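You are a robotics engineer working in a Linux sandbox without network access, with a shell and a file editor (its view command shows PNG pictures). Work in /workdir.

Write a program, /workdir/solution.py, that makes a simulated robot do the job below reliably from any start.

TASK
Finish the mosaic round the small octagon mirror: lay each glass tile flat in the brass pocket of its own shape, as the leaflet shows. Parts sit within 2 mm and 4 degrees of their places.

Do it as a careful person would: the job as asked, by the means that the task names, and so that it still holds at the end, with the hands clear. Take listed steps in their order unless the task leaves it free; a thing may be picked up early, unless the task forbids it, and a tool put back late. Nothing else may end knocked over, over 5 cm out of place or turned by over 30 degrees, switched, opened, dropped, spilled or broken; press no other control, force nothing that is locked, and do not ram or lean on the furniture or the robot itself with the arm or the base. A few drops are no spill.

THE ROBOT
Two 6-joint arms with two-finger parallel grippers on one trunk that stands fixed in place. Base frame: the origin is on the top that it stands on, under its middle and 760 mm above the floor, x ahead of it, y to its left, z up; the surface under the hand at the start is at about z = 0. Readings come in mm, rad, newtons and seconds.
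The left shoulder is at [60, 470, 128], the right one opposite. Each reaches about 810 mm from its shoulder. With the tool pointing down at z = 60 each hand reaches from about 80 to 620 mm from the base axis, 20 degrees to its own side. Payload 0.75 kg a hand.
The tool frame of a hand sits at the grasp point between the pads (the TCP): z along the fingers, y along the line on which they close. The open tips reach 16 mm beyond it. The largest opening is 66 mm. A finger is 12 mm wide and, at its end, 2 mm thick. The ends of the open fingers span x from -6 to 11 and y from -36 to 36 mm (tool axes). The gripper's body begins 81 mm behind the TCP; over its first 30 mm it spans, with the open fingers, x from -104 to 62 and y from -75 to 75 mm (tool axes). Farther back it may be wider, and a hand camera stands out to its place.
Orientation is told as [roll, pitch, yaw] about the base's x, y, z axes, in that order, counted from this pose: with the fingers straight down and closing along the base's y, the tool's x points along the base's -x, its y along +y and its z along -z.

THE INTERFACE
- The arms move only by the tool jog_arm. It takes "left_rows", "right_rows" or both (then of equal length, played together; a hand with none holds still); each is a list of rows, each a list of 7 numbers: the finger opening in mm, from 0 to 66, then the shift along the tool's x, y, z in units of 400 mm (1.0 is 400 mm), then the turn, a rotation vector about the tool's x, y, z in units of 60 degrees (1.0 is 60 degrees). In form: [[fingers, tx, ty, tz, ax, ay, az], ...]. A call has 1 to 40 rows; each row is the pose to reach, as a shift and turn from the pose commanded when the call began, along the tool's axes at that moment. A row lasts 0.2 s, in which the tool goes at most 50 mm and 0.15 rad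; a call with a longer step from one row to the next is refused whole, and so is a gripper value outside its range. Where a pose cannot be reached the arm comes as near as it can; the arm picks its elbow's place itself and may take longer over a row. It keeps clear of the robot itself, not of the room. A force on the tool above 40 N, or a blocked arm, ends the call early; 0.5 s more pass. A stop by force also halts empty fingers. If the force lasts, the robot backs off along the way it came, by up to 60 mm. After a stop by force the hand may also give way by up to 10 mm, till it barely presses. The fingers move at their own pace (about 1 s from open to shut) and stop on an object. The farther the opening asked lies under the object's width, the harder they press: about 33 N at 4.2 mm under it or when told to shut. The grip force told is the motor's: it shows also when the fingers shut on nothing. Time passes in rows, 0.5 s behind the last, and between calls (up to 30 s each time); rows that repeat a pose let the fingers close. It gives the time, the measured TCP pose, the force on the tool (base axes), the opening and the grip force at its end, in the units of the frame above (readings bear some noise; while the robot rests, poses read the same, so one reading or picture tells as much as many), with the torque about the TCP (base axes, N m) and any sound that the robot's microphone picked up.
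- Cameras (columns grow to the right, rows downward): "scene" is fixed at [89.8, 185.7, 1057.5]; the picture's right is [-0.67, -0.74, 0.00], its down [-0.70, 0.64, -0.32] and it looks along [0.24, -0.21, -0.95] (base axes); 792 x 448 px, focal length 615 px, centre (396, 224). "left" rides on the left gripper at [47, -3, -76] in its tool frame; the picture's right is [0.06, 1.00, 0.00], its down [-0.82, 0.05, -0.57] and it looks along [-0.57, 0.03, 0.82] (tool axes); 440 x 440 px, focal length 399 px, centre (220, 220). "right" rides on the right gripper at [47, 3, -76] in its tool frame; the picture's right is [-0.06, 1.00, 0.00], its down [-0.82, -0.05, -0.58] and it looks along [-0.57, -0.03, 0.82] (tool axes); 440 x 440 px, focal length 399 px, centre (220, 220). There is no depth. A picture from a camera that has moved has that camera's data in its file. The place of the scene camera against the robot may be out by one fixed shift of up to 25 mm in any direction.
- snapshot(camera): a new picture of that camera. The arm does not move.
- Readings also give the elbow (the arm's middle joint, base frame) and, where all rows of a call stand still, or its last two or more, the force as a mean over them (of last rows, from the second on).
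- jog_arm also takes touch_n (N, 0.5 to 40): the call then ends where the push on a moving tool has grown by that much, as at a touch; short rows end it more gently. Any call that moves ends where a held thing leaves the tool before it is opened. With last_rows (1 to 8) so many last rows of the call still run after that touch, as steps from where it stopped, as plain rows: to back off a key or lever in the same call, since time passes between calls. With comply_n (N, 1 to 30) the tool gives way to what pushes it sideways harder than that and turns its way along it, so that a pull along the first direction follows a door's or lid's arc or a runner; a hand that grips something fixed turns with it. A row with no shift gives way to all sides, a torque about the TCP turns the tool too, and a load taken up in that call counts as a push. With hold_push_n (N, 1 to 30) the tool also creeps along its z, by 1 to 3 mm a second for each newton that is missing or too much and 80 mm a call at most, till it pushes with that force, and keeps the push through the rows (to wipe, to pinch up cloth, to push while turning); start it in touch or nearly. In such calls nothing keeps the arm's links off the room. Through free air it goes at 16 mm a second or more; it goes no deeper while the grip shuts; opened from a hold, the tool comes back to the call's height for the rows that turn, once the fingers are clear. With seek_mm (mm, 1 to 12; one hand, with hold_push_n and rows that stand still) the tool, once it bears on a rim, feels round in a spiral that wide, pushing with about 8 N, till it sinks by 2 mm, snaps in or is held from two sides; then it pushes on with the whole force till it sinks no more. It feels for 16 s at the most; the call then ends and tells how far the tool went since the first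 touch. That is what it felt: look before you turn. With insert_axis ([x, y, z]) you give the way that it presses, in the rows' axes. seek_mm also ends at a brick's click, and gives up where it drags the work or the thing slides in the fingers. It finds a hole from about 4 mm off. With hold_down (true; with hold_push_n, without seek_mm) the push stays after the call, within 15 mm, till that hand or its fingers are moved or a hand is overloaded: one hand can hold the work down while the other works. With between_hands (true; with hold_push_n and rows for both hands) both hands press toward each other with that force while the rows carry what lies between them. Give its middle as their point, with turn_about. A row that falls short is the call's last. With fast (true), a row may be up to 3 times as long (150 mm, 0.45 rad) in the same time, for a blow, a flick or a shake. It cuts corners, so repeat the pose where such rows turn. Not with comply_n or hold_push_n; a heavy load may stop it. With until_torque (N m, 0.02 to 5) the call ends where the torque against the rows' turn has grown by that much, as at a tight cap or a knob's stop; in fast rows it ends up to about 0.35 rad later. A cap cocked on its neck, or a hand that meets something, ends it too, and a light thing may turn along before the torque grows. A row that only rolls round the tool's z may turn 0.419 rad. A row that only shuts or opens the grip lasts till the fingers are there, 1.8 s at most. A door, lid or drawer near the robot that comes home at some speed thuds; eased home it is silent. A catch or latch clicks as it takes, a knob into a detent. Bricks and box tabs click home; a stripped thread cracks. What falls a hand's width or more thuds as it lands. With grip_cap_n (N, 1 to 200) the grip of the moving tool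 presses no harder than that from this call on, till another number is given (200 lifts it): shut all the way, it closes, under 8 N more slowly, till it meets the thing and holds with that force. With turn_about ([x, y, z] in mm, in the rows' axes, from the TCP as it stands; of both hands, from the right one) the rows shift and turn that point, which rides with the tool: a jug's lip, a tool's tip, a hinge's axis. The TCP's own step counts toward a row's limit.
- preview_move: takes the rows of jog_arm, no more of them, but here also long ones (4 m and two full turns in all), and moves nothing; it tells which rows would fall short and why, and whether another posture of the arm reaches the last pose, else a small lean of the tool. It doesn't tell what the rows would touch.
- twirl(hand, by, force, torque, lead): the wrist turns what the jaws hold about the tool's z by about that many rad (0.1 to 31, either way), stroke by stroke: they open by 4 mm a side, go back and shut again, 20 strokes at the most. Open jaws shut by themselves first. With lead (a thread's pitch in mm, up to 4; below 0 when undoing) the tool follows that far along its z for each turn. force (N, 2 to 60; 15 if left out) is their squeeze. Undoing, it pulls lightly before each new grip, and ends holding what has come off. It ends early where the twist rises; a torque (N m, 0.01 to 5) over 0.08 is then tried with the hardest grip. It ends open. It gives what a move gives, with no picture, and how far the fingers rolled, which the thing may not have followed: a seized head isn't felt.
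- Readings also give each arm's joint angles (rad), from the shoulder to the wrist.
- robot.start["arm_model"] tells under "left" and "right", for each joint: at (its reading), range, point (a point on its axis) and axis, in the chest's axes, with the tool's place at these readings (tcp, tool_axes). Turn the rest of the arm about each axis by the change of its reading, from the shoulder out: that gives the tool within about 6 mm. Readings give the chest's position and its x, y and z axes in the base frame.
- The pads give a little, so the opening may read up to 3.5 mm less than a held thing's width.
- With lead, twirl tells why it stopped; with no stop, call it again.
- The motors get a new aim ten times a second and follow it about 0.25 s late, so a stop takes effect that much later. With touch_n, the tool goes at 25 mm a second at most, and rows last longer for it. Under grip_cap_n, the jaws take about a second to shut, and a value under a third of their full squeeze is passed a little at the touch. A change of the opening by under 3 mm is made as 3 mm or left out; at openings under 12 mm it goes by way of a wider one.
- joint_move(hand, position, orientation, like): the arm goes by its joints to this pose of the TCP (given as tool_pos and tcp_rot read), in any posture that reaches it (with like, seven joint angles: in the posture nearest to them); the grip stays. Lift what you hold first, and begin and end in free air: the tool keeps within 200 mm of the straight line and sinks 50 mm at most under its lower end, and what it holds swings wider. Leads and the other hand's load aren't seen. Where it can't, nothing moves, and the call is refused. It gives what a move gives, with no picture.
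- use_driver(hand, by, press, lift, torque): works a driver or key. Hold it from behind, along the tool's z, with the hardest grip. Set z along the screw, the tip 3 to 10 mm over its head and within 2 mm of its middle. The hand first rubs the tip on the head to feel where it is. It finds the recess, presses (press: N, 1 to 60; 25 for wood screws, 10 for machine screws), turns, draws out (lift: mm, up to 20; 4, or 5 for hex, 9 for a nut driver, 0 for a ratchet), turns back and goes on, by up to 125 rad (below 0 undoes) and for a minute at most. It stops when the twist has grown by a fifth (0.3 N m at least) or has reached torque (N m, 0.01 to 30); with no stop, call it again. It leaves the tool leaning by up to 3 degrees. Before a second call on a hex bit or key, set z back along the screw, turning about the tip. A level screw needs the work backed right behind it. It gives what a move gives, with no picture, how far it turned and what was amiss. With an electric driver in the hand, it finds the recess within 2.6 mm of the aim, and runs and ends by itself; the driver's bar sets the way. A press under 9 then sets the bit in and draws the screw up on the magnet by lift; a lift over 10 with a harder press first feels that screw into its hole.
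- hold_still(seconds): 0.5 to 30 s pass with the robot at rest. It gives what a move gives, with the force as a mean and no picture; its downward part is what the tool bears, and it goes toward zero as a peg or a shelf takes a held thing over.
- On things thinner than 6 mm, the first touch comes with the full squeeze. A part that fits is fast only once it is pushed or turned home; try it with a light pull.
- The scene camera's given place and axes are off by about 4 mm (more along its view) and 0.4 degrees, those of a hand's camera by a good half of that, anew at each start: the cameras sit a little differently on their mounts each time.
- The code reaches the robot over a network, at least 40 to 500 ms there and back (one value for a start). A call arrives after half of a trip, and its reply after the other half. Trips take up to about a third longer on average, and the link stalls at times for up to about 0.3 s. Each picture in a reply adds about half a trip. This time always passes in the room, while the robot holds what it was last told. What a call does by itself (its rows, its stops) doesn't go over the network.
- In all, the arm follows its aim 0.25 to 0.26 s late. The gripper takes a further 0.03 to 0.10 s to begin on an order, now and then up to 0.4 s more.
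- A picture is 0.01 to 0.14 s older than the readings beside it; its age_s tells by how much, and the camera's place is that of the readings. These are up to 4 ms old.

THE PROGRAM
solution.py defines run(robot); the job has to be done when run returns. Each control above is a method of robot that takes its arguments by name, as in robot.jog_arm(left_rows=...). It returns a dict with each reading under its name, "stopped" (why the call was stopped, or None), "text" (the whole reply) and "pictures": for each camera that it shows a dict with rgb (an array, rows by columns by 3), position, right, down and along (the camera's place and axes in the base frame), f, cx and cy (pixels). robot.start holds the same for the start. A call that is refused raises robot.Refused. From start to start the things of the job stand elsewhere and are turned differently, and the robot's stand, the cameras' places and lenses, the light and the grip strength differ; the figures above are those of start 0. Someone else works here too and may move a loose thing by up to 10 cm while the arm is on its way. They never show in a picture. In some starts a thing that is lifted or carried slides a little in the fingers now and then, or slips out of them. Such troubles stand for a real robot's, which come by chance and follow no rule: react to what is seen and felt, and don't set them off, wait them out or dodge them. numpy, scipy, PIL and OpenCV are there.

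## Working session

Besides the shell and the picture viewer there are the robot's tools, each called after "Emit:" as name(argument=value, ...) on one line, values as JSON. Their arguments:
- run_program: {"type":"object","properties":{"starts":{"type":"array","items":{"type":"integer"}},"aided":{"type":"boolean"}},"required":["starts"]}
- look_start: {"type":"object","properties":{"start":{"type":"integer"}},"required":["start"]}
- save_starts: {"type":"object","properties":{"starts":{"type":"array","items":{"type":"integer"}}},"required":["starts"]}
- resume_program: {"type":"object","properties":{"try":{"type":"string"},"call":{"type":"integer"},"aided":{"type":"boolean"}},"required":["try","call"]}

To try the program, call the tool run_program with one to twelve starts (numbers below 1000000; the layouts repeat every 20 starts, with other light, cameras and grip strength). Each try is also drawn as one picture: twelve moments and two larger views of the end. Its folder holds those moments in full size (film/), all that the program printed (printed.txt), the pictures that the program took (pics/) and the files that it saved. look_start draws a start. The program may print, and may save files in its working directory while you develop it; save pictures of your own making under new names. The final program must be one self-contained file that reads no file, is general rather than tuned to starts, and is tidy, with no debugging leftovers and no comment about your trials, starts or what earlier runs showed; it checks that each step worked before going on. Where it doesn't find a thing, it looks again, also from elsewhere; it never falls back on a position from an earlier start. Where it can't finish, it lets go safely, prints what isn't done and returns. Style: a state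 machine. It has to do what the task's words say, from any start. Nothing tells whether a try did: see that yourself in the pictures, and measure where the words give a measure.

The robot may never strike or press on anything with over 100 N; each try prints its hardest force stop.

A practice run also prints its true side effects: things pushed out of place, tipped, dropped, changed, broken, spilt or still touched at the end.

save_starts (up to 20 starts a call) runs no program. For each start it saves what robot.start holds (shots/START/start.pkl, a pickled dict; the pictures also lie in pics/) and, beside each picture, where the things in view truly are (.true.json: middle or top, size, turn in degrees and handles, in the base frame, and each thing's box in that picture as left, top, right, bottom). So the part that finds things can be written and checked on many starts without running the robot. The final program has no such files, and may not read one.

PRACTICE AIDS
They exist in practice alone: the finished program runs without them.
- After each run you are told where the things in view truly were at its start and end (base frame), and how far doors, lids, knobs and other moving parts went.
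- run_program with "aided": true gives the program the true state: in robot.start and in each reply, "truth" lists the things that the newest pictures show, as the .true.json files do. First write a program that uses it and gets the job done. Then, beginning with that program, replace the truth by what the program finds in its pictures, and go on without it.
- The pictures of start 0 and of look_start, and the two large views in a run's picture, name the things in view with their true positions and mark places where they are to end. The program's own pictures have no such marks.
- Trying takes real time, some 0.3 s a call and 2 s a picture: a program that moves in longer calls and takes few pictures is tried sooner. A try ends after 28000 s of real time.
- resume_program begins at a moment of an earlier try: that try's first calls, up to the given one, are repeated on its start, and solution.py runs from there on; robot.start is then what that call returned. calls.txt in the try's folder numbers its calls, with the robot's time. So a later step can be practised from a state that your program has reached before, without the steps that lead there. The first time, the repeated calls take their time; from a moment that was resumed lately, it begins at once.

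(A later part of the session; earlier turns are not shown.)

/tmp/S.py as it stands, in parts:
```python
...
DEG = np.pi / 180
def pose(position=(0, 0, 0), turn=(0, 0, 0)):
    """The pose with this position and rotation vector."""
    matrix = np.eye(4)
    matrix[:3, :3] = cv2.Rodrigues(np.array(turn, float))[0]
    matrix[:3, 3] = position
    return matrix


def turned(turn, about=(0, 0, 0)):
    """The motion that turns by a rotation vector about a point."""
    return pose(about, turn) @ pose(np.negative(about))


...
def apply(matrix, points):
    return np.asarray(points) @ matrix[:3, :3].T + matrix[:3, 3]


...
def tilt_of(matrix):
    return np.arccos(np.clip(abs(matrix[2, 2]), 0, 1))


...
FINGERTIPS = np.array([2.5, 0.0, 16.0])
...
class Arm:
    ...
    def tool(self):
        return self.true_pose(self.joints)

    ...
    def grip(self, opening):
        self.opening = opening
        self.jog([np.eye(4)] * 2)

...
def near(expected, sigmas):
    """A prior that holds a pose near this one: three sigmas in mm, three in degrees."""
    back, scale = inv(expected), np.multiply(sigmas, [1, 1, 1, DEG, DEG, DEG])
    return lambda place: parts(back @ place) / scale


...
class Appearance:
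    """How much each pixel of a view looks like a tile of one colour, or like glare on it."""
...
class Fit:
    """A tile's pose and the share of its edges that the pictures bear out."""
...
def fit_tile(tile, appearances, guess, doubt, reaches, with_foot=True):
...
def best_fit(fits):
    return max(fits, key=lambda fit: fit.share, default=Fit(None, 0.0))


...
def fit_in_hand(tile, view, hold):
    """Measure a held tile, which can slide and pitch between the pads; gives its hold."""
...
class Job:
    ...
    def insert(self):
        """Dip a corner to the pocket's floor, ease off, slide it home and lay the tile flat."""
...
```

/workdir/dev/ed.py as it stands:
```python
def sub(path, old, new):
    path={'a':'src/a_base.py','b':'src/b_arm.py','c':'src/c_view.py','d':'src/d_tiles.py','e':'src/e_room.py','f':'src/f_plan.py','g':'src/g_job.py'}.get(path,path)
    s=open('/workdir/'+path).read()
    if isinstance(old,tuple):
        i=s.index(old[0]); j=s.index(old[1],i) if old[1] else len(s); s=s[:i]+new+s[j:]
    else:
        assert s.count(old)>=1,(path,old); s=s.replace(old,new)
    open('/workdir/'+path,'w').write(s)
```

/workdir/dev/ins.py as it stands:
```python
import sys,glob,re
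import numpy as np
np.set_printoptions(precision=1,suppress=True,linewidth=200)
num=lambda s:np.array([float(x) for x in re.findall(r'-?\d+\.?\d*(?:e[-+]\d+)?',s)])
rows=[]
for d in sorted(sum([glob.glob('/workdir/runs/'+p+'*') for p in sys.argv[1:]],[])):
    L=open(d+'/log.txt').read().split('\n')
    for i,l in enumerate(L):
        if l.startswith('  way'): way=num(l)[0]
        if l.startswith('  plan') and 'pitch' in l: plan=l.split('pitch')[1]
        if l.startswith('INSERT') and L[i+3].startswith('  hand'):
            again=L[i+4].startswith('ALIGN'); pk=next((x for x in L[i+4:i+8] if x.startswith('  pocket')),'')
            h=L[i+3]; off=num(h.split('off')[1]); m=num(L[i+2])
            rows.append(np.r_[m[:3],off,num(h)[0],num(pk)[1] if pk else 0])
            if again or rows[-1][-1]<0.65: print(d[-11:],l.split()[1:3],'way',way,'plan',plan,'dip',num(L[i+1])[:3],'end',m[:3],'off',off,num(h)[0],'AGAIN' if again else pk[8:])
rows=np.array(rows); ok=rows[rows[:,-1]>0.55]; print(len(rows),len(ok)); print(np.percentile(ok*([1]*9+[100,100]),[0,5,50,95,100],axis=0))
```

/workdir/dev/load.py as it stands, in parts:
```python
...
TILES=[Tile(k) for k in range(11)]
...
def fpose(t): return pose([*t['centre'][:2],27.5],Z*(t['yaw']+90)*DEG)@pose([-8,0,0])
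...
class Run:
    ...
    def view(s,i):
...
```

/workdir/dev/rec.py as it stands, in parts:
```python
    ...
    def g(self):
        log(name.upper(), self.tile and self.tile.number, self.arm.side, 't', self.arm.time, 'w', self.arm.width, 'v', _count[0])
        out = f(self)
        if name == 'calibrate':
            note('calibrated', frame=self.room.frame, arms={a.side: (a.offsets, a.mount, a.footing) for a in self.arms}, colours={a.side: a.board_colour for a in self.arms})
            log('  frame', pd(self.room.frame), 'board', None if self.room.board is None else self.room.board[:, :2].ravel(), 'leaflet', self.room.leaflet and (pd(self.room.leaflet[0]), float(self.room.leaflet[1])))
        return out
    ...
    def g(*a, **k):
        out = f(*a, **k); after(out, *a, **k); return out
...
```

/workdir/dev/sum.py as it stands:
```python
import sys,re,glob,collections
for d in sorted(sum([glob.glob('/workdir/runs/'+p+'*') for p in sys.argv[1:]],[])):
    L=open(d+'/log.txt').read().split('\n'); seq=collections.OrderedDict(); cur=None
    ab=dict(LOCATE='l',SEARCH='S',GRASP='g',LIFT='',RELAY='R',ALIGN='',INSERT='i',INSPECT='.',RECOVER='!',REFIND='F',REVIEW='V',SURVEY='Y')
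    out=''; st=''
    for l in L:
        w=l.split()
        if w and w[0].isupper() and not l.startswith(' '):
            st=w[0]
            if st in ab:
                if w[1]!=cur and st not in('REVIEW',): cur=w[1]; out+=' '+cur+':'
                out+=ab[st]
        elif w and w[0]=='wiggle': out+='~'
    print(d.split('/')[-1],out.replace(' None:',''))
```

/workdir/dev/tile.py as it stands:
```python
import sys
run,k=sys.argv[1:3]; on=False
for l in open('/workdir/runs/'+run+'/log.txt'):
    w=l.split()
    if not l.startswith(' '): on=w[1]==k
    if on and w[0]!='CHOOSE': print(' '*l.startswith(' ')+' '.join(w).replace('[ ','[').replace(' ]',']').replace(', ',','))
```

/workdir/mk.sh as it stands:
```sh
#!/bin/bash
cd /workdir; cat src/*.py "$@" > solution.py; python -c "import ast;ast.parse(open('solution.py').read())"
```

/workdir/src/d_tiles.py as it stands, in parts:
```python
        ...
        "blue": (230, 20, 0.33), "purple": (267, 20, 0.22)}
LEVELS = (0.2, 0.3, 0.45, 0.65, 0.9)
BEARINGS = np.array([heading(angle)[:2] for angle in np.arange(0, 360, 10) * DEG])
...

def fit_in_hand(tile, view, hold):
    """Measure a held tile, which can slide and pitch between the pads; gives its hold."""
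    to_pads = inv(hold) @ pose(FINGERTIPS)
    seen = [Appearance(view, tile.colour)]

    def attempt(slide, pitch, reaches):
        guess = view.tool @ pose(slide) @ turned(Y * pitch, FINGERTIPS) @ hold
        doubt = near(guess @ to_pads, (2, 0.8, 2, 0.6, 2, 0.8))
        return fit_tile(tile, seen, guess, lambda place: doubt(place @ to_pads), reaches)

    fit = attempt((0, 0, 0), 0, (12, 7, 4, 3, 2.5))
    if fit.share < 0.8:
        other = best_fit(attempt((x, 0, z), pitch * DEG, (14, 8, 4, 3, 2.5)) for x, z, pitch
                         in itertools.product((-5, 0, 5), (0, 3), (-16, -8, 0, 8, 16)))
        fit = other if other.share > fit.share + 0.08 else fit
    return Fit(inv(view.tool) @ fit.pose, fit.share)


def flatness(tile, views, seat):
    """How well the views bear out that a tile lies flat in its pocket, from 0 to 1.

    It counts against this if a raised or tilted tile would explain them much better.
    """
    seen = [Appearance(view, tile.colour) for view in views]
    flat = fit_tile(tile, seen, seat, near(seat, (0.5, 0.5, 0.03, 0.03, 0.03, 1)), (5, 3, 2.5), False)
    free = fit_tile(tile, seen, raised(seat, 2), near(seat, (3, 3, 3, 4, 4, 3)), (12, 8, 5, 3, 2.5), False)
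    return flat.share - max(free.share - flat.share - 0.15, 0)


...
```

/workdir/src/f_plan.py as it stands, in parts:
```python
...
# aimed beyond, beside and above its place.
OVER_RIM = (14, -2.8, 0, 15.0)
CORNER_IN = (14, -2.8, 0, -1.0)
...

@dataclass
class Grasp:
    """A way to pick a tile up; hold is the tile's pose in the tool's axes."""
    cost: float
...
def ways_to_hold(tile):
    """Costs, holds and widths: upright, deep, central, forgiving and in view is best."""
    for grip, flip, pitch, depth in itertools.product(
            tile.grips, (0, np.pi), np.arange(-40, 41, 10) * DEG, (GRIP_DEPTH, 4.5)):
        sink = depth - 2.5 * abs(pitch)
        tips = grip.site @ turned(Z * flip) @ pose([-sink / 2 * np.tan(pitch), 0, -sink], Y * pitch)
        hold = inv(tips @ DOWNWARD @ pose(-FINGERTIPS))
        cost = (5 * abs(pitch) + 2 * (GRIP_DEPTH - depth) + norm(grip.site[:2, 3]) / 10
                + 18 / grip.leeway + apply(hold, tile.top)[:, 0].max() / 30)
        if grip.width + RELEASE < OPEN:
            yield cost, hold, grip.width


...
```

View /workdir/v/a.png

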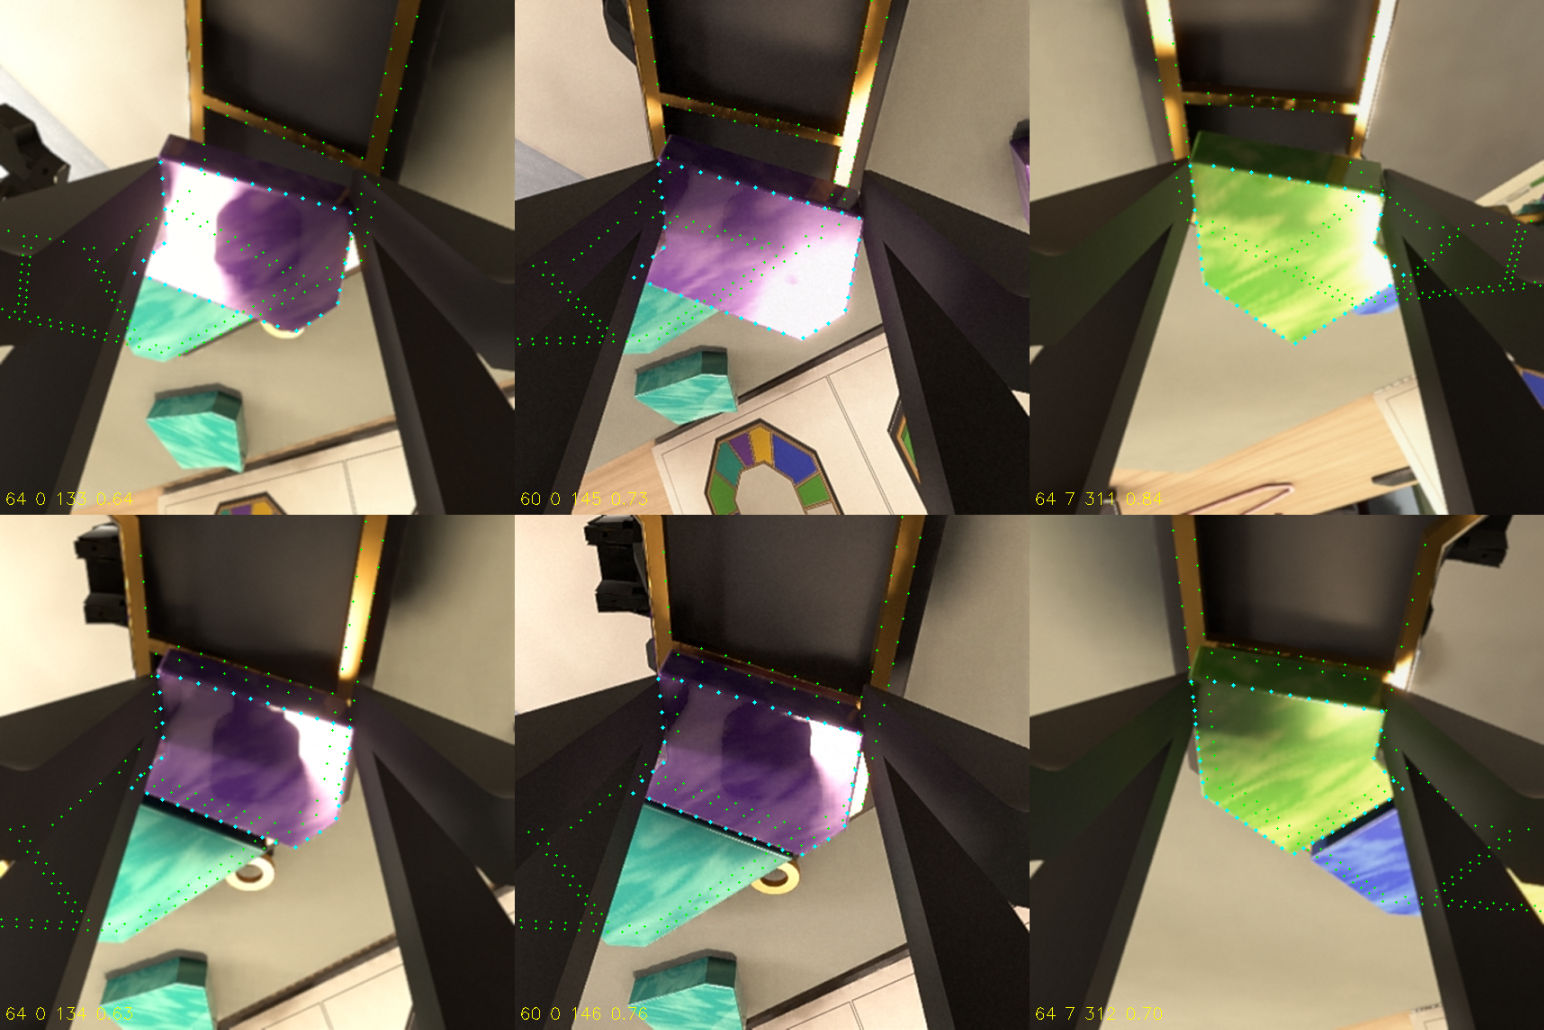

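```bash
cd /workdir && cat > dev/bias.py <<'EOF'
import sys; sys.path.insert(0,'dev')
from load import *
np.set_printoptions(precision=1)
for name in sys.argv[1:]:
    r=Run(name); m0=next(fpose(t) for m in r.meta for t in m['truth'] if 'octagon' in t['name']); g=r.cal['frame']@inv(m0)
    out={}; fr={}; frame=r.cal['frame']
    for t,e in r.rec:
        if t=='frame' and e['out'][1]>max(15,.5*e['out'][2]): frame=e['out'][0]
        if t!='hand': continue
        v=r.view(e['index']); k=e['k']; tile=TILES[k]
        if k not in v.tiles or v.frame is None or not 40<v.tiles[k]['centre'][2]<60 or v.tiles[k]['tilt']<10: continue
        c=(tile.corners.max(0)+tile.corners.min(0))/2
        err=apply(v.tool@e['pose'],c)-apply(g,v.tiles[k]['centre'])
        ferr=(frame@tile.seat-g@v.frame@tile.seat)[:3,3]
        out.setdefault(k,[]).append(np.r_[err,ferr[:2],err@v.tool[:3,:3],e['pose'][:3,3],tilt_of(e['pose'])/DEG,e['share']*10,v.arm.side=='left'])
    for k,o in out.items(): o=np.array(o); m=o.mean(0); print(name[-2:],k,len(o),'err',m[:3],'frame',m[3:5],'tool',m[5:8],'sd',o[:,5:8].std(0),'hold',m[8:])
EOF
python dev/bias.py 013_start60 013_start64 | sed 's/  */ /g'
```

```text
60 8 7 err [ 1.1 0.1 -0.6] frame [0.1 0.1] tool [-1. 0.2 0.7] sd [0.5 0.2 0.2] hold [-6.4 -0.3 9.5 1.6 8. 0. ]
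60 9 7 err [ 0.6 0.7 -0.7] frame [-0.1 0.2] tool [-0.8 0.1 0.7] sd [0.3 0.4 0.4] hold [ 0.8 -3.5 9. 1.5 8.3 0. ]
60 10 8 err [ 0.1 -0.2 -0.9] frame [0.7 0.8] tool [-0.3 0.1 0.9] sd [0.3 0.2 0.3] hold [0.1 1.2 8.5 1.1 8.4 0. ]
60 0 7 err [ 0.8 -1.3 -1.7] frame [-0.2 0.2] tool [-1.3 -0.1 1.9] sd [0.4 0.5 0.5] hold [-13.6 -0.9 10.2 1.7 7. 1. ]
60 1 8 err [ 0.4 -1.1 -0.2] frame [ 0.3 -0.5] tool [-0.9 -0.5 0.7] sd [0.4 0.3 0.4] hold [-5.7 3.8 14.6 27.6 8.1 1. ]
60 2 7 err [-0.2 -0. -0.6] frame [0.1 0. ] tool [-0.1 0. 0.6] sd [0.2 0.4 0.2] hold [ 2. -0.6 8.9 1.8 8.1 1. ]
60 3 7 err [ 0.2 -0.3 -0.6] frame [ 0.5 -0.1] tool [ 0.1 -0.3 0.6] sd [0.3 0.4 0.4] hold [-2.3 1.6 9.6 1.3 9.2 1. ]
60 4 8 err [ 0.6 0.3 -0.7] frame [0.3 0.5] tool [-0.7 -0.1 0.6] sd [0.4 0.4 0.4] hold [ 1.3 2. 10.8 3.5 8.9 0. ]
60 5 7 err [ 0. 0.3 -1. ] frame [-0.4 -0.6] tool [-0.6 0.1 0.9] sd [0.3 0.3 0.3] hold [ 3.1 3.5 10.1 10. 7.8 1. ]
60 7 7 err [ 0.4 0.1 -0.7] frame [ 0.6 -0.2] tool [-0.5 0.1 0.6] sd [0.3 0.4 0.4] hold [ 1.3 -3.6 9.2 11.2 8.5 0. ]
60 6 7 err [-0.6 0.4 -1. ] frame [ 0.2 -0.4] tool [-0.4 0.2 1.1] sd [0.7 0.4 0.5] hold [-7.7 -0.2 11.3 10.1 8.3 0. ]
64 8 7 err [ 0.1 -0.4 -1.1] frame [-0.8 -0.3] tool [-0. -0.4 1.1] sd [0.3 0.3 0.6] hold [-6.3 -0. 9.8 1.6 7.8 0. ]
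64 9 7 err [ 0.2 -0.1 -1.5] frame [-0.7 -1.1] tool [-0.1 -0.4 1.4] sd [0.5 0.4 0.6] hold [ 2.2 -3.4 12. 1.9 8.2 0. ]
64 10 7 err [-0.4 -0.8 -1.5] frame [0.5 0.3] tool [-1.2 -0.4 1.2] sd [0.4 0.4 0.4] hold [ 1.8 1.4 10.6 11.3 8.1 0. ]
64 0 7 err [ 1.4 -1.8 -2.2] frame [0.4 0.3] tool [-2.1 0. 2.4] sd [0.5 0.4 0.5] hold [-13.6 -0.8 10.3 1.7 6.6 1. ]
64 1 7 err [ 1.6 -0.8 -0.5] frame [-0.5 -0.1] tool [-1.1 -0.7 1.3] sd [0.6 0.3 1. ] hold [-16.6 -5.6 25.8 33. 7.2 1. ]
64 2 7 err [-0.2 -0.2 -0.7] frame [0.7 0.2] tool [-0.1 0.2 0.7] sd [0.4 0.2 0.3] hold [ 1.9 -0.5 10. 1.7 7.9 1. ]
64 3 7 err [ 0.5 -0. -0.7] frame [0.6 0.6] tool [-0.3 -0.3 0.8] sd [0.2 0.3 0.1] hold [-2.4 1.7 10.5 1.1 9. 1. ]
64 4 7 err [ 0.7 -0.1 -0.9] frame [-0.2 0.4] tool [-0.5 -0.4 1. ] sd [0.2 0.3 0.4] hold [1. 2.1 9.5 3.6 8. 0. ]
64 5 8 err [ 0.2 0. -1.3] frame [-0.3 -0.1] tool [-0.2 -0.1 1.2] sd [0.5 0.3 0.2] hold [ 2. 3.7 12.1 8.3 7.1 1. ]
64 7 7 err [ 1.3 -1.6 -1.1] frame [-0. 0.1] tool [-1.7 -0.1 1.7] sd [0.2 0.3 0.5] hold [-18.4 1.7 15.4 12.7 7.8 1. ]
64 6 7 err [-1.1 0.8 -0.7] frame [-0.7 0.7] tool [-1. 0.3 1.1] sd [0.5 0.2 0.7] hold [-5.8 0.1 12.4 10.6 7.9 0. ]
```

```bash
cd /workdir && python - <<'EOF'
import sys; sys.path.insert(0,'dev')
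from ed import sub
sub('d',('def fit_in_hand','def flatness'),'''def fit_in_hand(tile, view, hold):
    """Measure a held tile, which can slide and pitch between the pads; gives its hold.

    Its bevel does not show against the dark fingers, so it seems farther off than it is.
    """
    farther = pose(BEVEL_ILLUSION * (hold - view.arm.mount)[:3, 3])
    to_pads = inv(hold) @ pose(FINGERTIPS)
    seen = [Appearance(view, tile.colour)]

    def attempt(slide, pitch, reaches):
        guess = view.tool @ farther @ pose(slide) @ turned(Y * pitch, FINGERTIPS) @ hold
        doubt = near(guess @ to_pads, (2, 0.8, 2, 0.6, 2, 0.8))
        return fit_tile(tile, seen, guess, lambda place: doubt(place @ to_pads), reaches)

    fit = attempt((0, 0, 0), 0, (12, 7, 4, 3, 2.5))
    for enough, swing in ((0.8, 16), (0.6, 48)):
        if fit.share < enough:
            other = best_fit(attempt((x, 0, z), pitch * DEG, (14, 8, 4, 3, 2.5)) for x, z, pitch
                             in itertools.product((-5, 0, 5), (0, 3), range(-swing, swing + 1, 8)))
            fit = other if other.share > fit.share + 0.08 else fit
    return Fit(inv(view.tool @ farther) @ fit.pose, fit.share)


''')
sub('d','LEVELS = (','BEVEL_ILLUSION = 0.015\nLEVELS = (')
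sub('f',('OVER_RIM = ','\n\n@dataclass'),'''OVER_RIM = (14, -3, 0, 15)
CORNER_IN = (14, -3, 0, -1)
HOMING = ((14, -3, 0, 0.3), (12.5, 3, 2.2, 0.3), (11, 3, -2.2, 0), (9.5, 2.8, 0, -0.7),
          (0, 2, 0, -1), (0, 0.5, 0, -0.7))
''')
sub('f','norm(grip.site[:2, 3]) / 10','norm(grip.site[:2, 3]) / 6')
sub('dev/bias.py',"        c=(tile","        e=dict(e); f=fit_in_hand(tile,v,e['hold']); e['pose']=f.pose; e['share']=f.share\n        c=(tile")
EOF
python dev/bias.py 013_start60 013_start64 | sed 's/  */ /g' | awk -F'tool|sd' '{split($1,a," "); printf "%s/%s%s; ",a[1],a[2],$2}'; ./mk.sh dev/rec.py
```

```text
60/8 [-0.4 0.3 -0.3] ; 60/9 [-0.2 0.2 -0.4] ; 60/10 [ 0.3 0.1 -0.3] ; 60/0 [-0.5 -0.1 0.7] ; 60/1 [-0.1 -0.5 -0.7] ; 60/2 [ 0.6 0. -0.6] ; 60/3 [ 0.8 -0.3 -0.7] ; 60/4 [ 0.1 -0.1 -0.9] ; 60/5 [ 0.1 -0. -0.3] ; 60/7 [ 0.1 0.2 -0.7] ; 60/6 [ 0.4 0.3 -0.2] ; 64/8 [ 0.7 -0.3 -0.1] ; 64/9 [ 0.6 -0.3 0.1] ; 64/10 [-0.6 -0.4 0. ] ; 64/0 [-1.2 -0. 1.2] ; 64/1 [-0.2 -0.7 -0.1] ; 64/2 [ 0.6 0.1 -0.7] ; 64/3 [ 0.5 -0.4 -0.6] ; 64/4 [ 0.2 -0.3 -0.4] ; 64/5 [ 0.4 -0.2 -0.1] ; 64/7 [-0.7 -0.2 0.3] ; 64/6 [-0.2 0.3 -0.2] ; 
```

Emit:
run_program(starts=[67,68,69,70])

```text
start 67: the program ran to its end; ended at 800 s after 484 calls; force stops 0; side effects: none; picture: runs/014_start67/film.png
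truly, at the start (base frame, mm): small octagon mirror middle [338.0, 0.0, 18.0], turned -90.0 degrees; blue glass tile middle [432.0, -222.0, 16.0], turned 146.0 degrees; yellow glass tile middle [369.0, 373.0, 16.0], turned 147.0 degrees; teal glass tile middle [284.0, -360.0, 16.0], turned -163.0 degrees; purple glass tile middle [470.0, 400.0, 16.0], turned 109.0 degrees; white glass tile middle [198.0, -231.0, 16.0], turned 12.0 degrees; green glass tile middle [429.0, 300.0, 16.0], turned 32.0 degrees; blue glass tile middle [336.0, 233.0, 16.0], turned -20.0 degrees; yellow glass tile middle [496.0, -324.0, 16.0], turned 123.0 degrees; purple glass tile middle [475.0, 196.0, 16.0], turned 73.0 degrees; teal glass tile middle [341.0, -176.0, 16.0], turned -172.0 degrees; green glass tile middle [178.0, 164.0, 16.0], turned -60.0 degrees; mosaic work board middle [350.0, 0.0, 5.0], turned -90.0 degrees; leaflet middle [630.0, 0.0, 133.0], turned -90.0 degrees
truly, at the end (base frame, mm): small octagon mirror middle [338.0, 0.0, 18.0], turned -90.0 degrees; blue glass tile middle [353.0, -75.0, 30.0], turned -90.0 degrees; yellow glass tile middle [393.0, -61.0, 30.0], turned -90.0 degrees; teal glass tile middle [408.0, -14.0, 30.0], turned -90.0 degrees; purple glass tile middle [403.0, 35.0, 30.0], turned -90.0 degrees; white glass tile middle [378.0, 72.0, 30.0], turned -90.0 degrees; green glass tile middle [327.0, 79.0, 30.0], turned -90.0 degrees; blue glass tile middle [279.0, 69.0, 30.0], turned -90.0 degrees; yellow glass tile middle [255.0, 32.0, 30.0], turned -90.0 degrees; purple glass tile middle [250.0, -5.0, 30.0], turned -90.0 degrees; teal glass tile middle [260.0, -43.0, 30.0], turned -90.0 degrees; green glass tile middle [292.0, -75.0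, 30.0], turned -90.0 degrees; laptop middle [422.0, -704.0, 8.0], turned -78.0 degrees; laptop lid middle [568.0, -673.0, 120.0], turned to 110.1 degrees (shut 0.0, open 125.0); mosaic work board middle [350.0, 0.0, 5.0], turned -90.0 degrees; rust skirt middle [434.0, 770.0, 9.0], its own corners (two of the hem, then the upper outer ends) [[221.0, 1014.0, 5.0], [221.0, 527.0, 1.0], [659.0, 595.0, 5.0], [660.0, 944.0, 6.0]], the middle of its top edge [659.0, 780.0, 3.0], 100% lying open
truly, parts that move: laptop lid turns from 0 (shut) to 125 (open) degrees: 110.1 at the start, 110.1 to 110.1 on the way, 110.1 at the end
All tiles lie in their pockets.
cpu 72

start 68: the program ran to its end; ended at 965 s after 451 calls; force stops 0; side effects: none; picture: runs/014_start68/film.png
truly, at the start (base frame, mm): small octagon mirror middle [338.0, 0.0, 18.0], turned -90.0 degrees; blue glass tile middle [395.0, -193.0, 16.0], turned -139.0 degrees; yellow glass tile middle [304.0, 368.0, 16.0], turned -38.0 degrees; teal glass tile middle [252.0, -361.0, 16.0], turned -102.0 degrees; purple glass tile middle [473.0, 395.0, 16.0], turned 167.0 degrees; white glass tile middle [163.0, -97.0, 12.0], turned 17.0 degrees; green glass tile middle [398.0, 391.0, 16.0], turned 143.0 degrees; blue glass tile middle [411.0, 195.0, 16.0], turned 87.0 degrees; yellow glass tile middle [468.0, -347.0, 16.0], turned 0.0 degrees; purple glass tile middle [486.0, 100.0, 16.0], turned -15.0 degrees; teal glass tile middle [488.0, -192.0, 16.0], turned 172.0 degrees; green glass tile middle [220.0, 198.0, 16.0], turned 70.0 degrees; mosaic work board middle [350.0, 0.0, 5.0], turned -90.0 degrees; leaflet middle [630.0, 0.0, 133.0], turned -90.0 degrees
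truly, at the end (base frame, mm): small octagon mirror middle [338.0, 0.0, 18.0], turned -90.0 degrees; blue glass tile middle [353.0, -75.0, 30.0], turned -90.0 degrees; yellow glass tile middle [393.0, -61.0, 30.0], turned -90.0 degrees; teal glass tile middle [407.0, -14.0, 30.0], turned -90.0 degrees; purple glass tile middle [403.0, 36.0, 30.0], turned -90.0 degrees; white glass tile middle [378.0, 72.0, 30.0], turned -90.0 degrees; green glass tile middle [327.0, 80.0, 30.0], turned -90.0 degrees; blue glass tile middle [279.0, 70.0, 30.0], turned -89.0 degrees; yellow glass tile middle [255.0, 32.0, 30.0], turned -90.0 degrees; purple glass tile middle [251.0, -5.0, 30.0], turned -90.0 degrees; teal glass tile middle [261.0, -43.0, 30.0], turned -90.0 degrees; green glass tile middle [293.0, -75.0, 30.0], turned -89.0 degrees; laptop middle [422.0, -704.0, 8.0], turned -78.0 degrees; laptop lid middle [568.0, -673.0, 120.0], turned to 110.1 degrees (shut 0.0, open 125.0); mosaic work board middle [350.0, 0.0, 5.0], turned -90.0 degrees; rust skirt middle [434.0, 770.0, 9.0], its own corners (two of the hem, then the upper outer ends) [[221.0, 1014.0, 5.0], [221.0, 527.0, 1.0], [659.0, 595.0, 5.0], [660.0, 944.0, 6.0]], the middle of its top edge [659.0, 780.0, 3.0], 100% lying open
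truly, parts that move: laptop lid turns from 0 (shut) to 125 (open) degrees: 110.1 at the start, 110.1 to 110.1 on the way, 110.1 at the end
All tiles lie in their pockets.
cpu 62

start 69: the program ran to its end; ended at 772 s after 442 calls; force stops 0; side effects: none; picture: runs/014_start69/film.png
truly, at the start (base frame, mm): small octagon mirror middle [338.0, 0.0, 18.0], turned -90.0 degrees; blue glass tile middle [439.0, -203.0, 16.0], turned -110.0 degrees; yellow glass tile middle [392.0, 395.0, 16.0], turned 161.0 degrees; teal glass tile middle [206.0, -347.0, 16.0], turned -56.0 degrees; purple glass tile middle [296.0, 319.0, 16.0], turned -45.0 degrees; white glass tile middle [255.0, -211.0, 16.0], turned -70.0 degrees; green glass tile middle [479.0, 395.0, 16.0], turned 131.0 degrees; blue glass tile middle [374.0, 193.0, 16.0], turned -50.0 degrees; yellow glass tile middle [446.0, -350.0, 16.0], turned 125.0 degrees; purple glass tile middle [477.0, 327.0, 16.0], turned 112.0 degrees; teal glass tile middle [484.0, -102.0, 16.0], turned -150.0 degrees; green glass tile middle [155.0, -17.0, 11.0], turned 68.0 degrees; mosaic work board middle [350.0, 0.0, 5.0], turned -90.0 degrees; leaflet middle [630.0, 0.0, 133.0], turned -90.0 degrees
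truly, at the end (base frame, mm): small octagon mirror middle [337.0, -1.0, 18.0], turned -89.0 degrees; blue glass tile middle [352.0, -76.0, 30.0], turned -90.0 degrees; yellow glass tile middle [393.0, -61.0, 30.0], turned -90.0 degrees; teal glass tile middle [406.0, -14.0, 30.0], turned -90.0 degrees; purple glass tile middle [401.0, 36.0, 30.0], turned -90.0 degrees; white glass tile middle [376.0, 72.0, 30.0], turned -90.0 degrees; green glass tile middle [325.0, 79.0, 30.0], turned -90.0 degrees; blue glass tile middle [276.0, 68.0, 30.0], turned -89.0 degrees; yellow glass tile middle [254.0, 30.0, 30.0], turned -90.0 degrees; purple glass tile middle [249.0, -6.0, 30.0], turned -90.0 degrees; teal glass tile middle [260.0, -45.0, 30.0], turned -89.0 degrees; green glass tile middle [293.0, -76.0, 30.0], turned -89.0 degrees; laptop middle [422.0, -704.0, 8.0], turned -78.0 degrees; laptop lid middle [568.0, -673.0, 120.0], turned to 110.1 degrees (shut 0.0, open 125.0); mosaic work board middle [350.0, 0.0, 5.0], turned -90.0 degrees; rust skirt middle [434.0, 770.0, 9.0], its own corners (two of the hem, then the upper outer ends) [[221.0, 1014.0, 5.0], [221.0, 527.0, 1.0], [659.0, 595.0, 5.0], [660.0, 944.0, 6.0]], the middle of its top edge [659.0, 780.0, 3.0], 100% lying open
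truly, parts that move: laptop lid turns from 0 (shut) to 125 (open) degrees: 110.1 at the start, 110.1 to 110.1 on the way, 110.1 at the end; iron heat dial turns from 0 (shut) to 270 (open) degrees: 0 at the start, 0 to 0 on the way, 0 at the end
All tiles lie in their pockets.
cpu 58

start 70: the program ran to its end; ended at 788 s after 479 calls; force stops 0; side effects: none; picture: runs/014_start70/film.png
truly, at the start (base frame, mm): small octagon mirror middle [323.0, 47.0, 18.0], turned -91.0 degrees; blue glass tile middle [470.0, -156.0, 16.0], turned -99.0 degrees; yellow glass tile middle [369.0, 348.0, 16.0], turned 148.0 degrees; teal glass tile middle [274.0, -341.0, 16.0], turned 80.0 degrees; purple glass tile middle [373.0, 440.0, 16.0], turned -84.0 degrees; white glass tile middle [242.0, -164.0, 16.0], turned 23.0 degrees; green glass tile middle [495.0, 424.0, 16.0], turned 18.0 degrees; blue glass tile middle [342.0, 256.0, 16.0], turned -102.0 degrees; yellow glass tile middle [468.0, -231.0, 16.0], turned 128.0 degrees; purple glass tile middle [436.0, 227.0, 16.0], turned -33.0 degrees; teal glass tile middle [467.0, -58.0, 16.0], turned -151.0 degrees; green glass tile middle [176.0, 262.0, 16.0], turned 95.0 degrees; mosaic work board middle [335.0, 47.0, 5.0], turned -91.0 degrees; leaflet middle [630.0, 50.0, 133.0], turned -90.0 degrees
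truly, at the end (base frame, mm): small octagon mirror middle [323.0, 47.0, 18.0], turned -91.0 degrees; blue glass tile middle [337.0, -28.0, 30.0], turned -91.0 degrees; yellow glass tile middle [377.0, -14.0, 30.0], turned -91.0 degrees; teal glass tile middle [392.0, 32.0, 30.0], turned -91.0 degrees; purple glass tile middle [389.0, 82.0, 30.0], turned -93.0 degrees; white glass tile middle [365.0, 118.0, 30.0], turned -92.0 degrees; green glass tile middle [314.0, 128.0, 30.0], turned -91.0 degrees; blue glass tile middle [265.0, 118.0, 30.0], turned -91.0 degrees; yellow glass tile middle [123.0, 89.0, 7.0], turned 132.0 degrees; purple glass tile middle [235.0, 45.0, 30.0], turned -91.0 degrees; teal glass tile middle [245.0, 5.0, 30.0], turned -91.0 degrees; green glass tile middle [276.0, -26.0, 30.0], turned -91.0 degrees; laptop middle [422.0, -654.0, 8.0], turned -78.0 degrees; laptop lid middle [568.0, -623.0, 120.0], turned to 110.1 degrees (shut 0.0, open 125.0); mosaic work board middle [335.0, 47.0, 5.0], turned -91.0 degrees
truly, parts that move: laptop lid turns from 0 (shut) to 125 (open) degrees: 110.1 at the start, 110.1 to 110.1 on the way, 110.1 at the end; iron heat dial turns from 0 (shut) to 270 (open) degrees: 0 at the start, 0 to 0 on the way, 0 at the end
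Stopped in ALIGN: stopped in row 9 (right hand): the held thing left the tool; the commanded pose is now the measured one
Not laid: yellow tile 5.
cpu 66
```

```bash
cd /workdir; python dev/sum.py 014; python dev/ins.py 014 | sed 's/  */ /g'| head -30
```

```text
014_start67 Y 8:lgi. 9:lgRlgi. 10:lgii. 0:lgi. 1:Slgi. 2:lgi. 3:lgi. 4:lgi. 5:lgi. 7:lgi. 6:lgi.V
014_start68 Y 8:lgi. 9:lgRlgi. 10:lgi. 0:lgi. 1:lgRlgii. 2:lgi. 3:lgi. 4:lgi. 5:lgii. 7:lgi. 6:lgi.V
014_start69 Y 8:lgi. 9:lgRlgi. 10:lgii. 0:lgi. 1:lgi. 2:lgi. 3:lgi. 4:lglgi. 5:lgi. 7:lgi. 6:lgi.V
014_start70 Y 8:lgi. 9:lgi. 10:lgi. 0:lgi. 1:lgi. 2:lgi. 3:lgi. 4:lgllg!lgRllgllg 5:lgi. 7:lgi. 6:lgi.V
014_start67 ['10', 'right'] way -60.0 plan 10.0 w 42.6 58.6 dip [ 0.3 0.5 -0. ] end [-0.6 0.1 3.5] off [ 0.8 -0.2 1.8 -1.4 -0.4 0.1] 0.74 AGAIN
014_start68 ['1', 'left'] way -10.0 plan 0.0 w 48.01 64.01 dip [-1.3 0.5 -0.2] end [-0.2 0. 3.3] off [ 0.1 0.5 1.5 -1.6 -1.6 -0.1] 0.81 AGAIN
014_start68 ['5', 'left'] way 125.0 plan 10.0 w 42.6 58.6 dip [ 0.1 0.5 -0.2] end [-0.2 0.2 2.7] off [-0.2 0.3 0.7 -0.3 0.2 0.1] 0.85 AGAIN
014_start69 ['10', 'right'] way -60.0 plan 10.0 w 42.6 58.6 dip [0.1 0. 0.8] end [0. 0.2 1.9] off [ 0.1 0.5 1.6 -1.9 -0.5 0.1] 0.73 AGAIN
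47 43
[[-1.4 -1.2 0.3 -1.3 -1.3 -1.3 -2.3 -2.2 -1.3 68. 72. ]
 [-0.9 -0.8 0.8 -1.1 -1.1 -0.4 -1.3 -1.5 -0.6 71. 74.1]
 [-0.1 0. 1.5 0.1 -0.1 1. 0. -0.2 0. 82. 84. ]
 [ 1.4 0.9 2.4 1. 0.7 1.4 1.5 0.7 0.4 90. 97. ]
 [ 1.8 1.1 2.7 1.2 0.9 1.7 2.3 1.6 0.5 92. 97. ]]
```

```bash
cd /workdir && ls && wc -l src/*.py && python dev/tile.py 014_start70 4 | cut -c1-170 | head -120
```

```text
dev
mk.sh
mont.py
pics
runs
shots
solution.py
src
start0
v
  200 src/a_base.py
  199 src/b_arm.py
  282 src/c_view.py
  183 src/d_tiles.py
  167 src/e_room.py
  118 src/f_plan.py
  389 src/g_job.py
 1538 total
LOCATE 4 left t 473.8 w 65.9 v 106
 find 4 0.95 [471.8 -225.4 22. -0.4 -0.9 -141.6] None
GRASP 4 right t 483.7 w 65.5 v 108
 plan 3.36 right [469.4 -223.9 32.1 -9. -8. -96.3] pitch 10.0 w 53.09 66.0
 miss [-0.9 0.2 0.6] [-9.7,-7.0,-0.7]
 there 0.0 [0. -0. 0. 0. 0. -0.]
LOCATE 4 right t 492.3 w 65.5 v 109
 find 4 0.0 [471.8 -225.4 22. -0.4 -0.9 -141.6] None
 find 4 0.97 [412.9 -149.5 24.1 -0.1 -0.9 -142.] None
LOCATE 4 right t 507.2 w 65.5 v 114
 find 4 0.96 [413.2 -148.9 21.9 0.1 -0.3 -141.9] None
GRASP 4 right t 513.4 w 65.5 v 116
 plan 3.02 right [410.7 -147.5 32.1 -8.4 -7.8 -96.6] pitch 10.0 w 53.09 66.0
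 miss [-0.7 0.1 -0.9] [-9.3,-9.4,-1.4]
 there 0.87 [-0. 0.4 -0.2 -0.3 -0. -0.1]
 miss [0.6 -0.9 -1.8] [1.2,2.4,3.9]
 miss [0.1 0. 0.2] [4.5,4.1,-4.8]
LIFT 4 right t 524.6 w 51.9 v 117
 hand 0.72 [-0.1 -0.7 -0.7 0.4 2.1 0.] w 51.9 F [-0.3,0.4,-6.9] off [183. -225.4 33.4 1. 3. -140.3]
ALIGN 4 right t 526.4 w 51.9 v 118
 way -165.0
 odd 529.7 {'stopped': 'stopped in row 9 (right hand): the held thing left the tool; the commanded pose is now the measured one','stopped in row 9 (right hand)': 'the hel
RECOVER 4 right t 529.7 w 0.0 v 118
LOCATE 4 right t 532.4 w 0.0 v 118
 find 4 0.82 [400.5 -93.1 22.2 -2.5 0.6 -95.4] None
GRASP 4 right t 538.0 w 65.9 v 120
 plan 3.02 right [398.2 -93.7 32.4 -6.3 -8. -50.1] pitch 10.0 w 53.09 66.0
 miss [1.1 -1.3 -1.1] [-5.8,-7.7,0.4]
 there 0.66 [-0.1 0.5 -0.3 0.2 0.1 0.5]
 miss [0.3 -0.4 0.3] [0.7,2.6,2.9]
LIFT 4 right t 546.6 w 52.6 v 121
 hand 0.68 [-0. 0. -4. -1.2 -0.6 0.5] w 52.6 F [1.3,2.1,-6.0] off [167.6 -170.4 35.2 -1.3 -0.1 -93.4]
RELAY 4 right t 548.6 w 52.6 v 122
 relay [120. 90. 13. 0. 0. 80.]
 hand 0.66 [0.1 0. -0.2 -0.1 0.7 -0.2] w 52.6 F [-1.6,-16.6,-2.4] off [-118.6 3.3 29. -0.7 0.4 81.7]
LOCATE 4 right t 564.2 w 60.8 v 123
 find 4 0.69 [120. 88.3 11.8 3.5 -4.3 82.5] None
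 find 4 0.82 [119.3 89.2 13.6 -6.7 -1. 80.7] None
LOCATE 4 left t 587.6 w 65.9 v 128
 find 4 0.77 [119.7 89. 13.8 -1.2 -1.5 80.3] None
GRASP 4 left t 593.9 w 65.9 v 130
 plan 2.22 left [123.7 87.5 23.4 0.9 -1.6 -54.7] pitch 0.0 w 53.09 66.0
 miss [-2.3 0.4 1.3] [-0.8,6.8,0.6]
 there 0.5 [-0.5 0.7 0. 0. 0. 0.9]
LOCATE 4 left t 599.9 w 65.9 v 131
 find 4 0.65 [119.9 88.9 13.2 3. -1.7 81.4] None
 find 4 0.89 [119.9 88.2 10.2 -9.8 1.1 80.5] None
LOCATE 4 left t 616.7 w 65.9 v 136
 find 4 0.71 [120. 88.1 11.7 3.5 -4.8 82.7] None
GRASP 4 left t 622.8 w 65.9 v 138
 plan 2.81 left [124.2 85.9 21.1 5.5 1.4 -52.2] pitch 0.0 w 53.09 66.0
 miss [-1.2 0.3 0.3] [-1.3,8.5,-1.6]
 there 0.51 [0.3 -0.4 -0.5 0.1 -0. 0.4]
```

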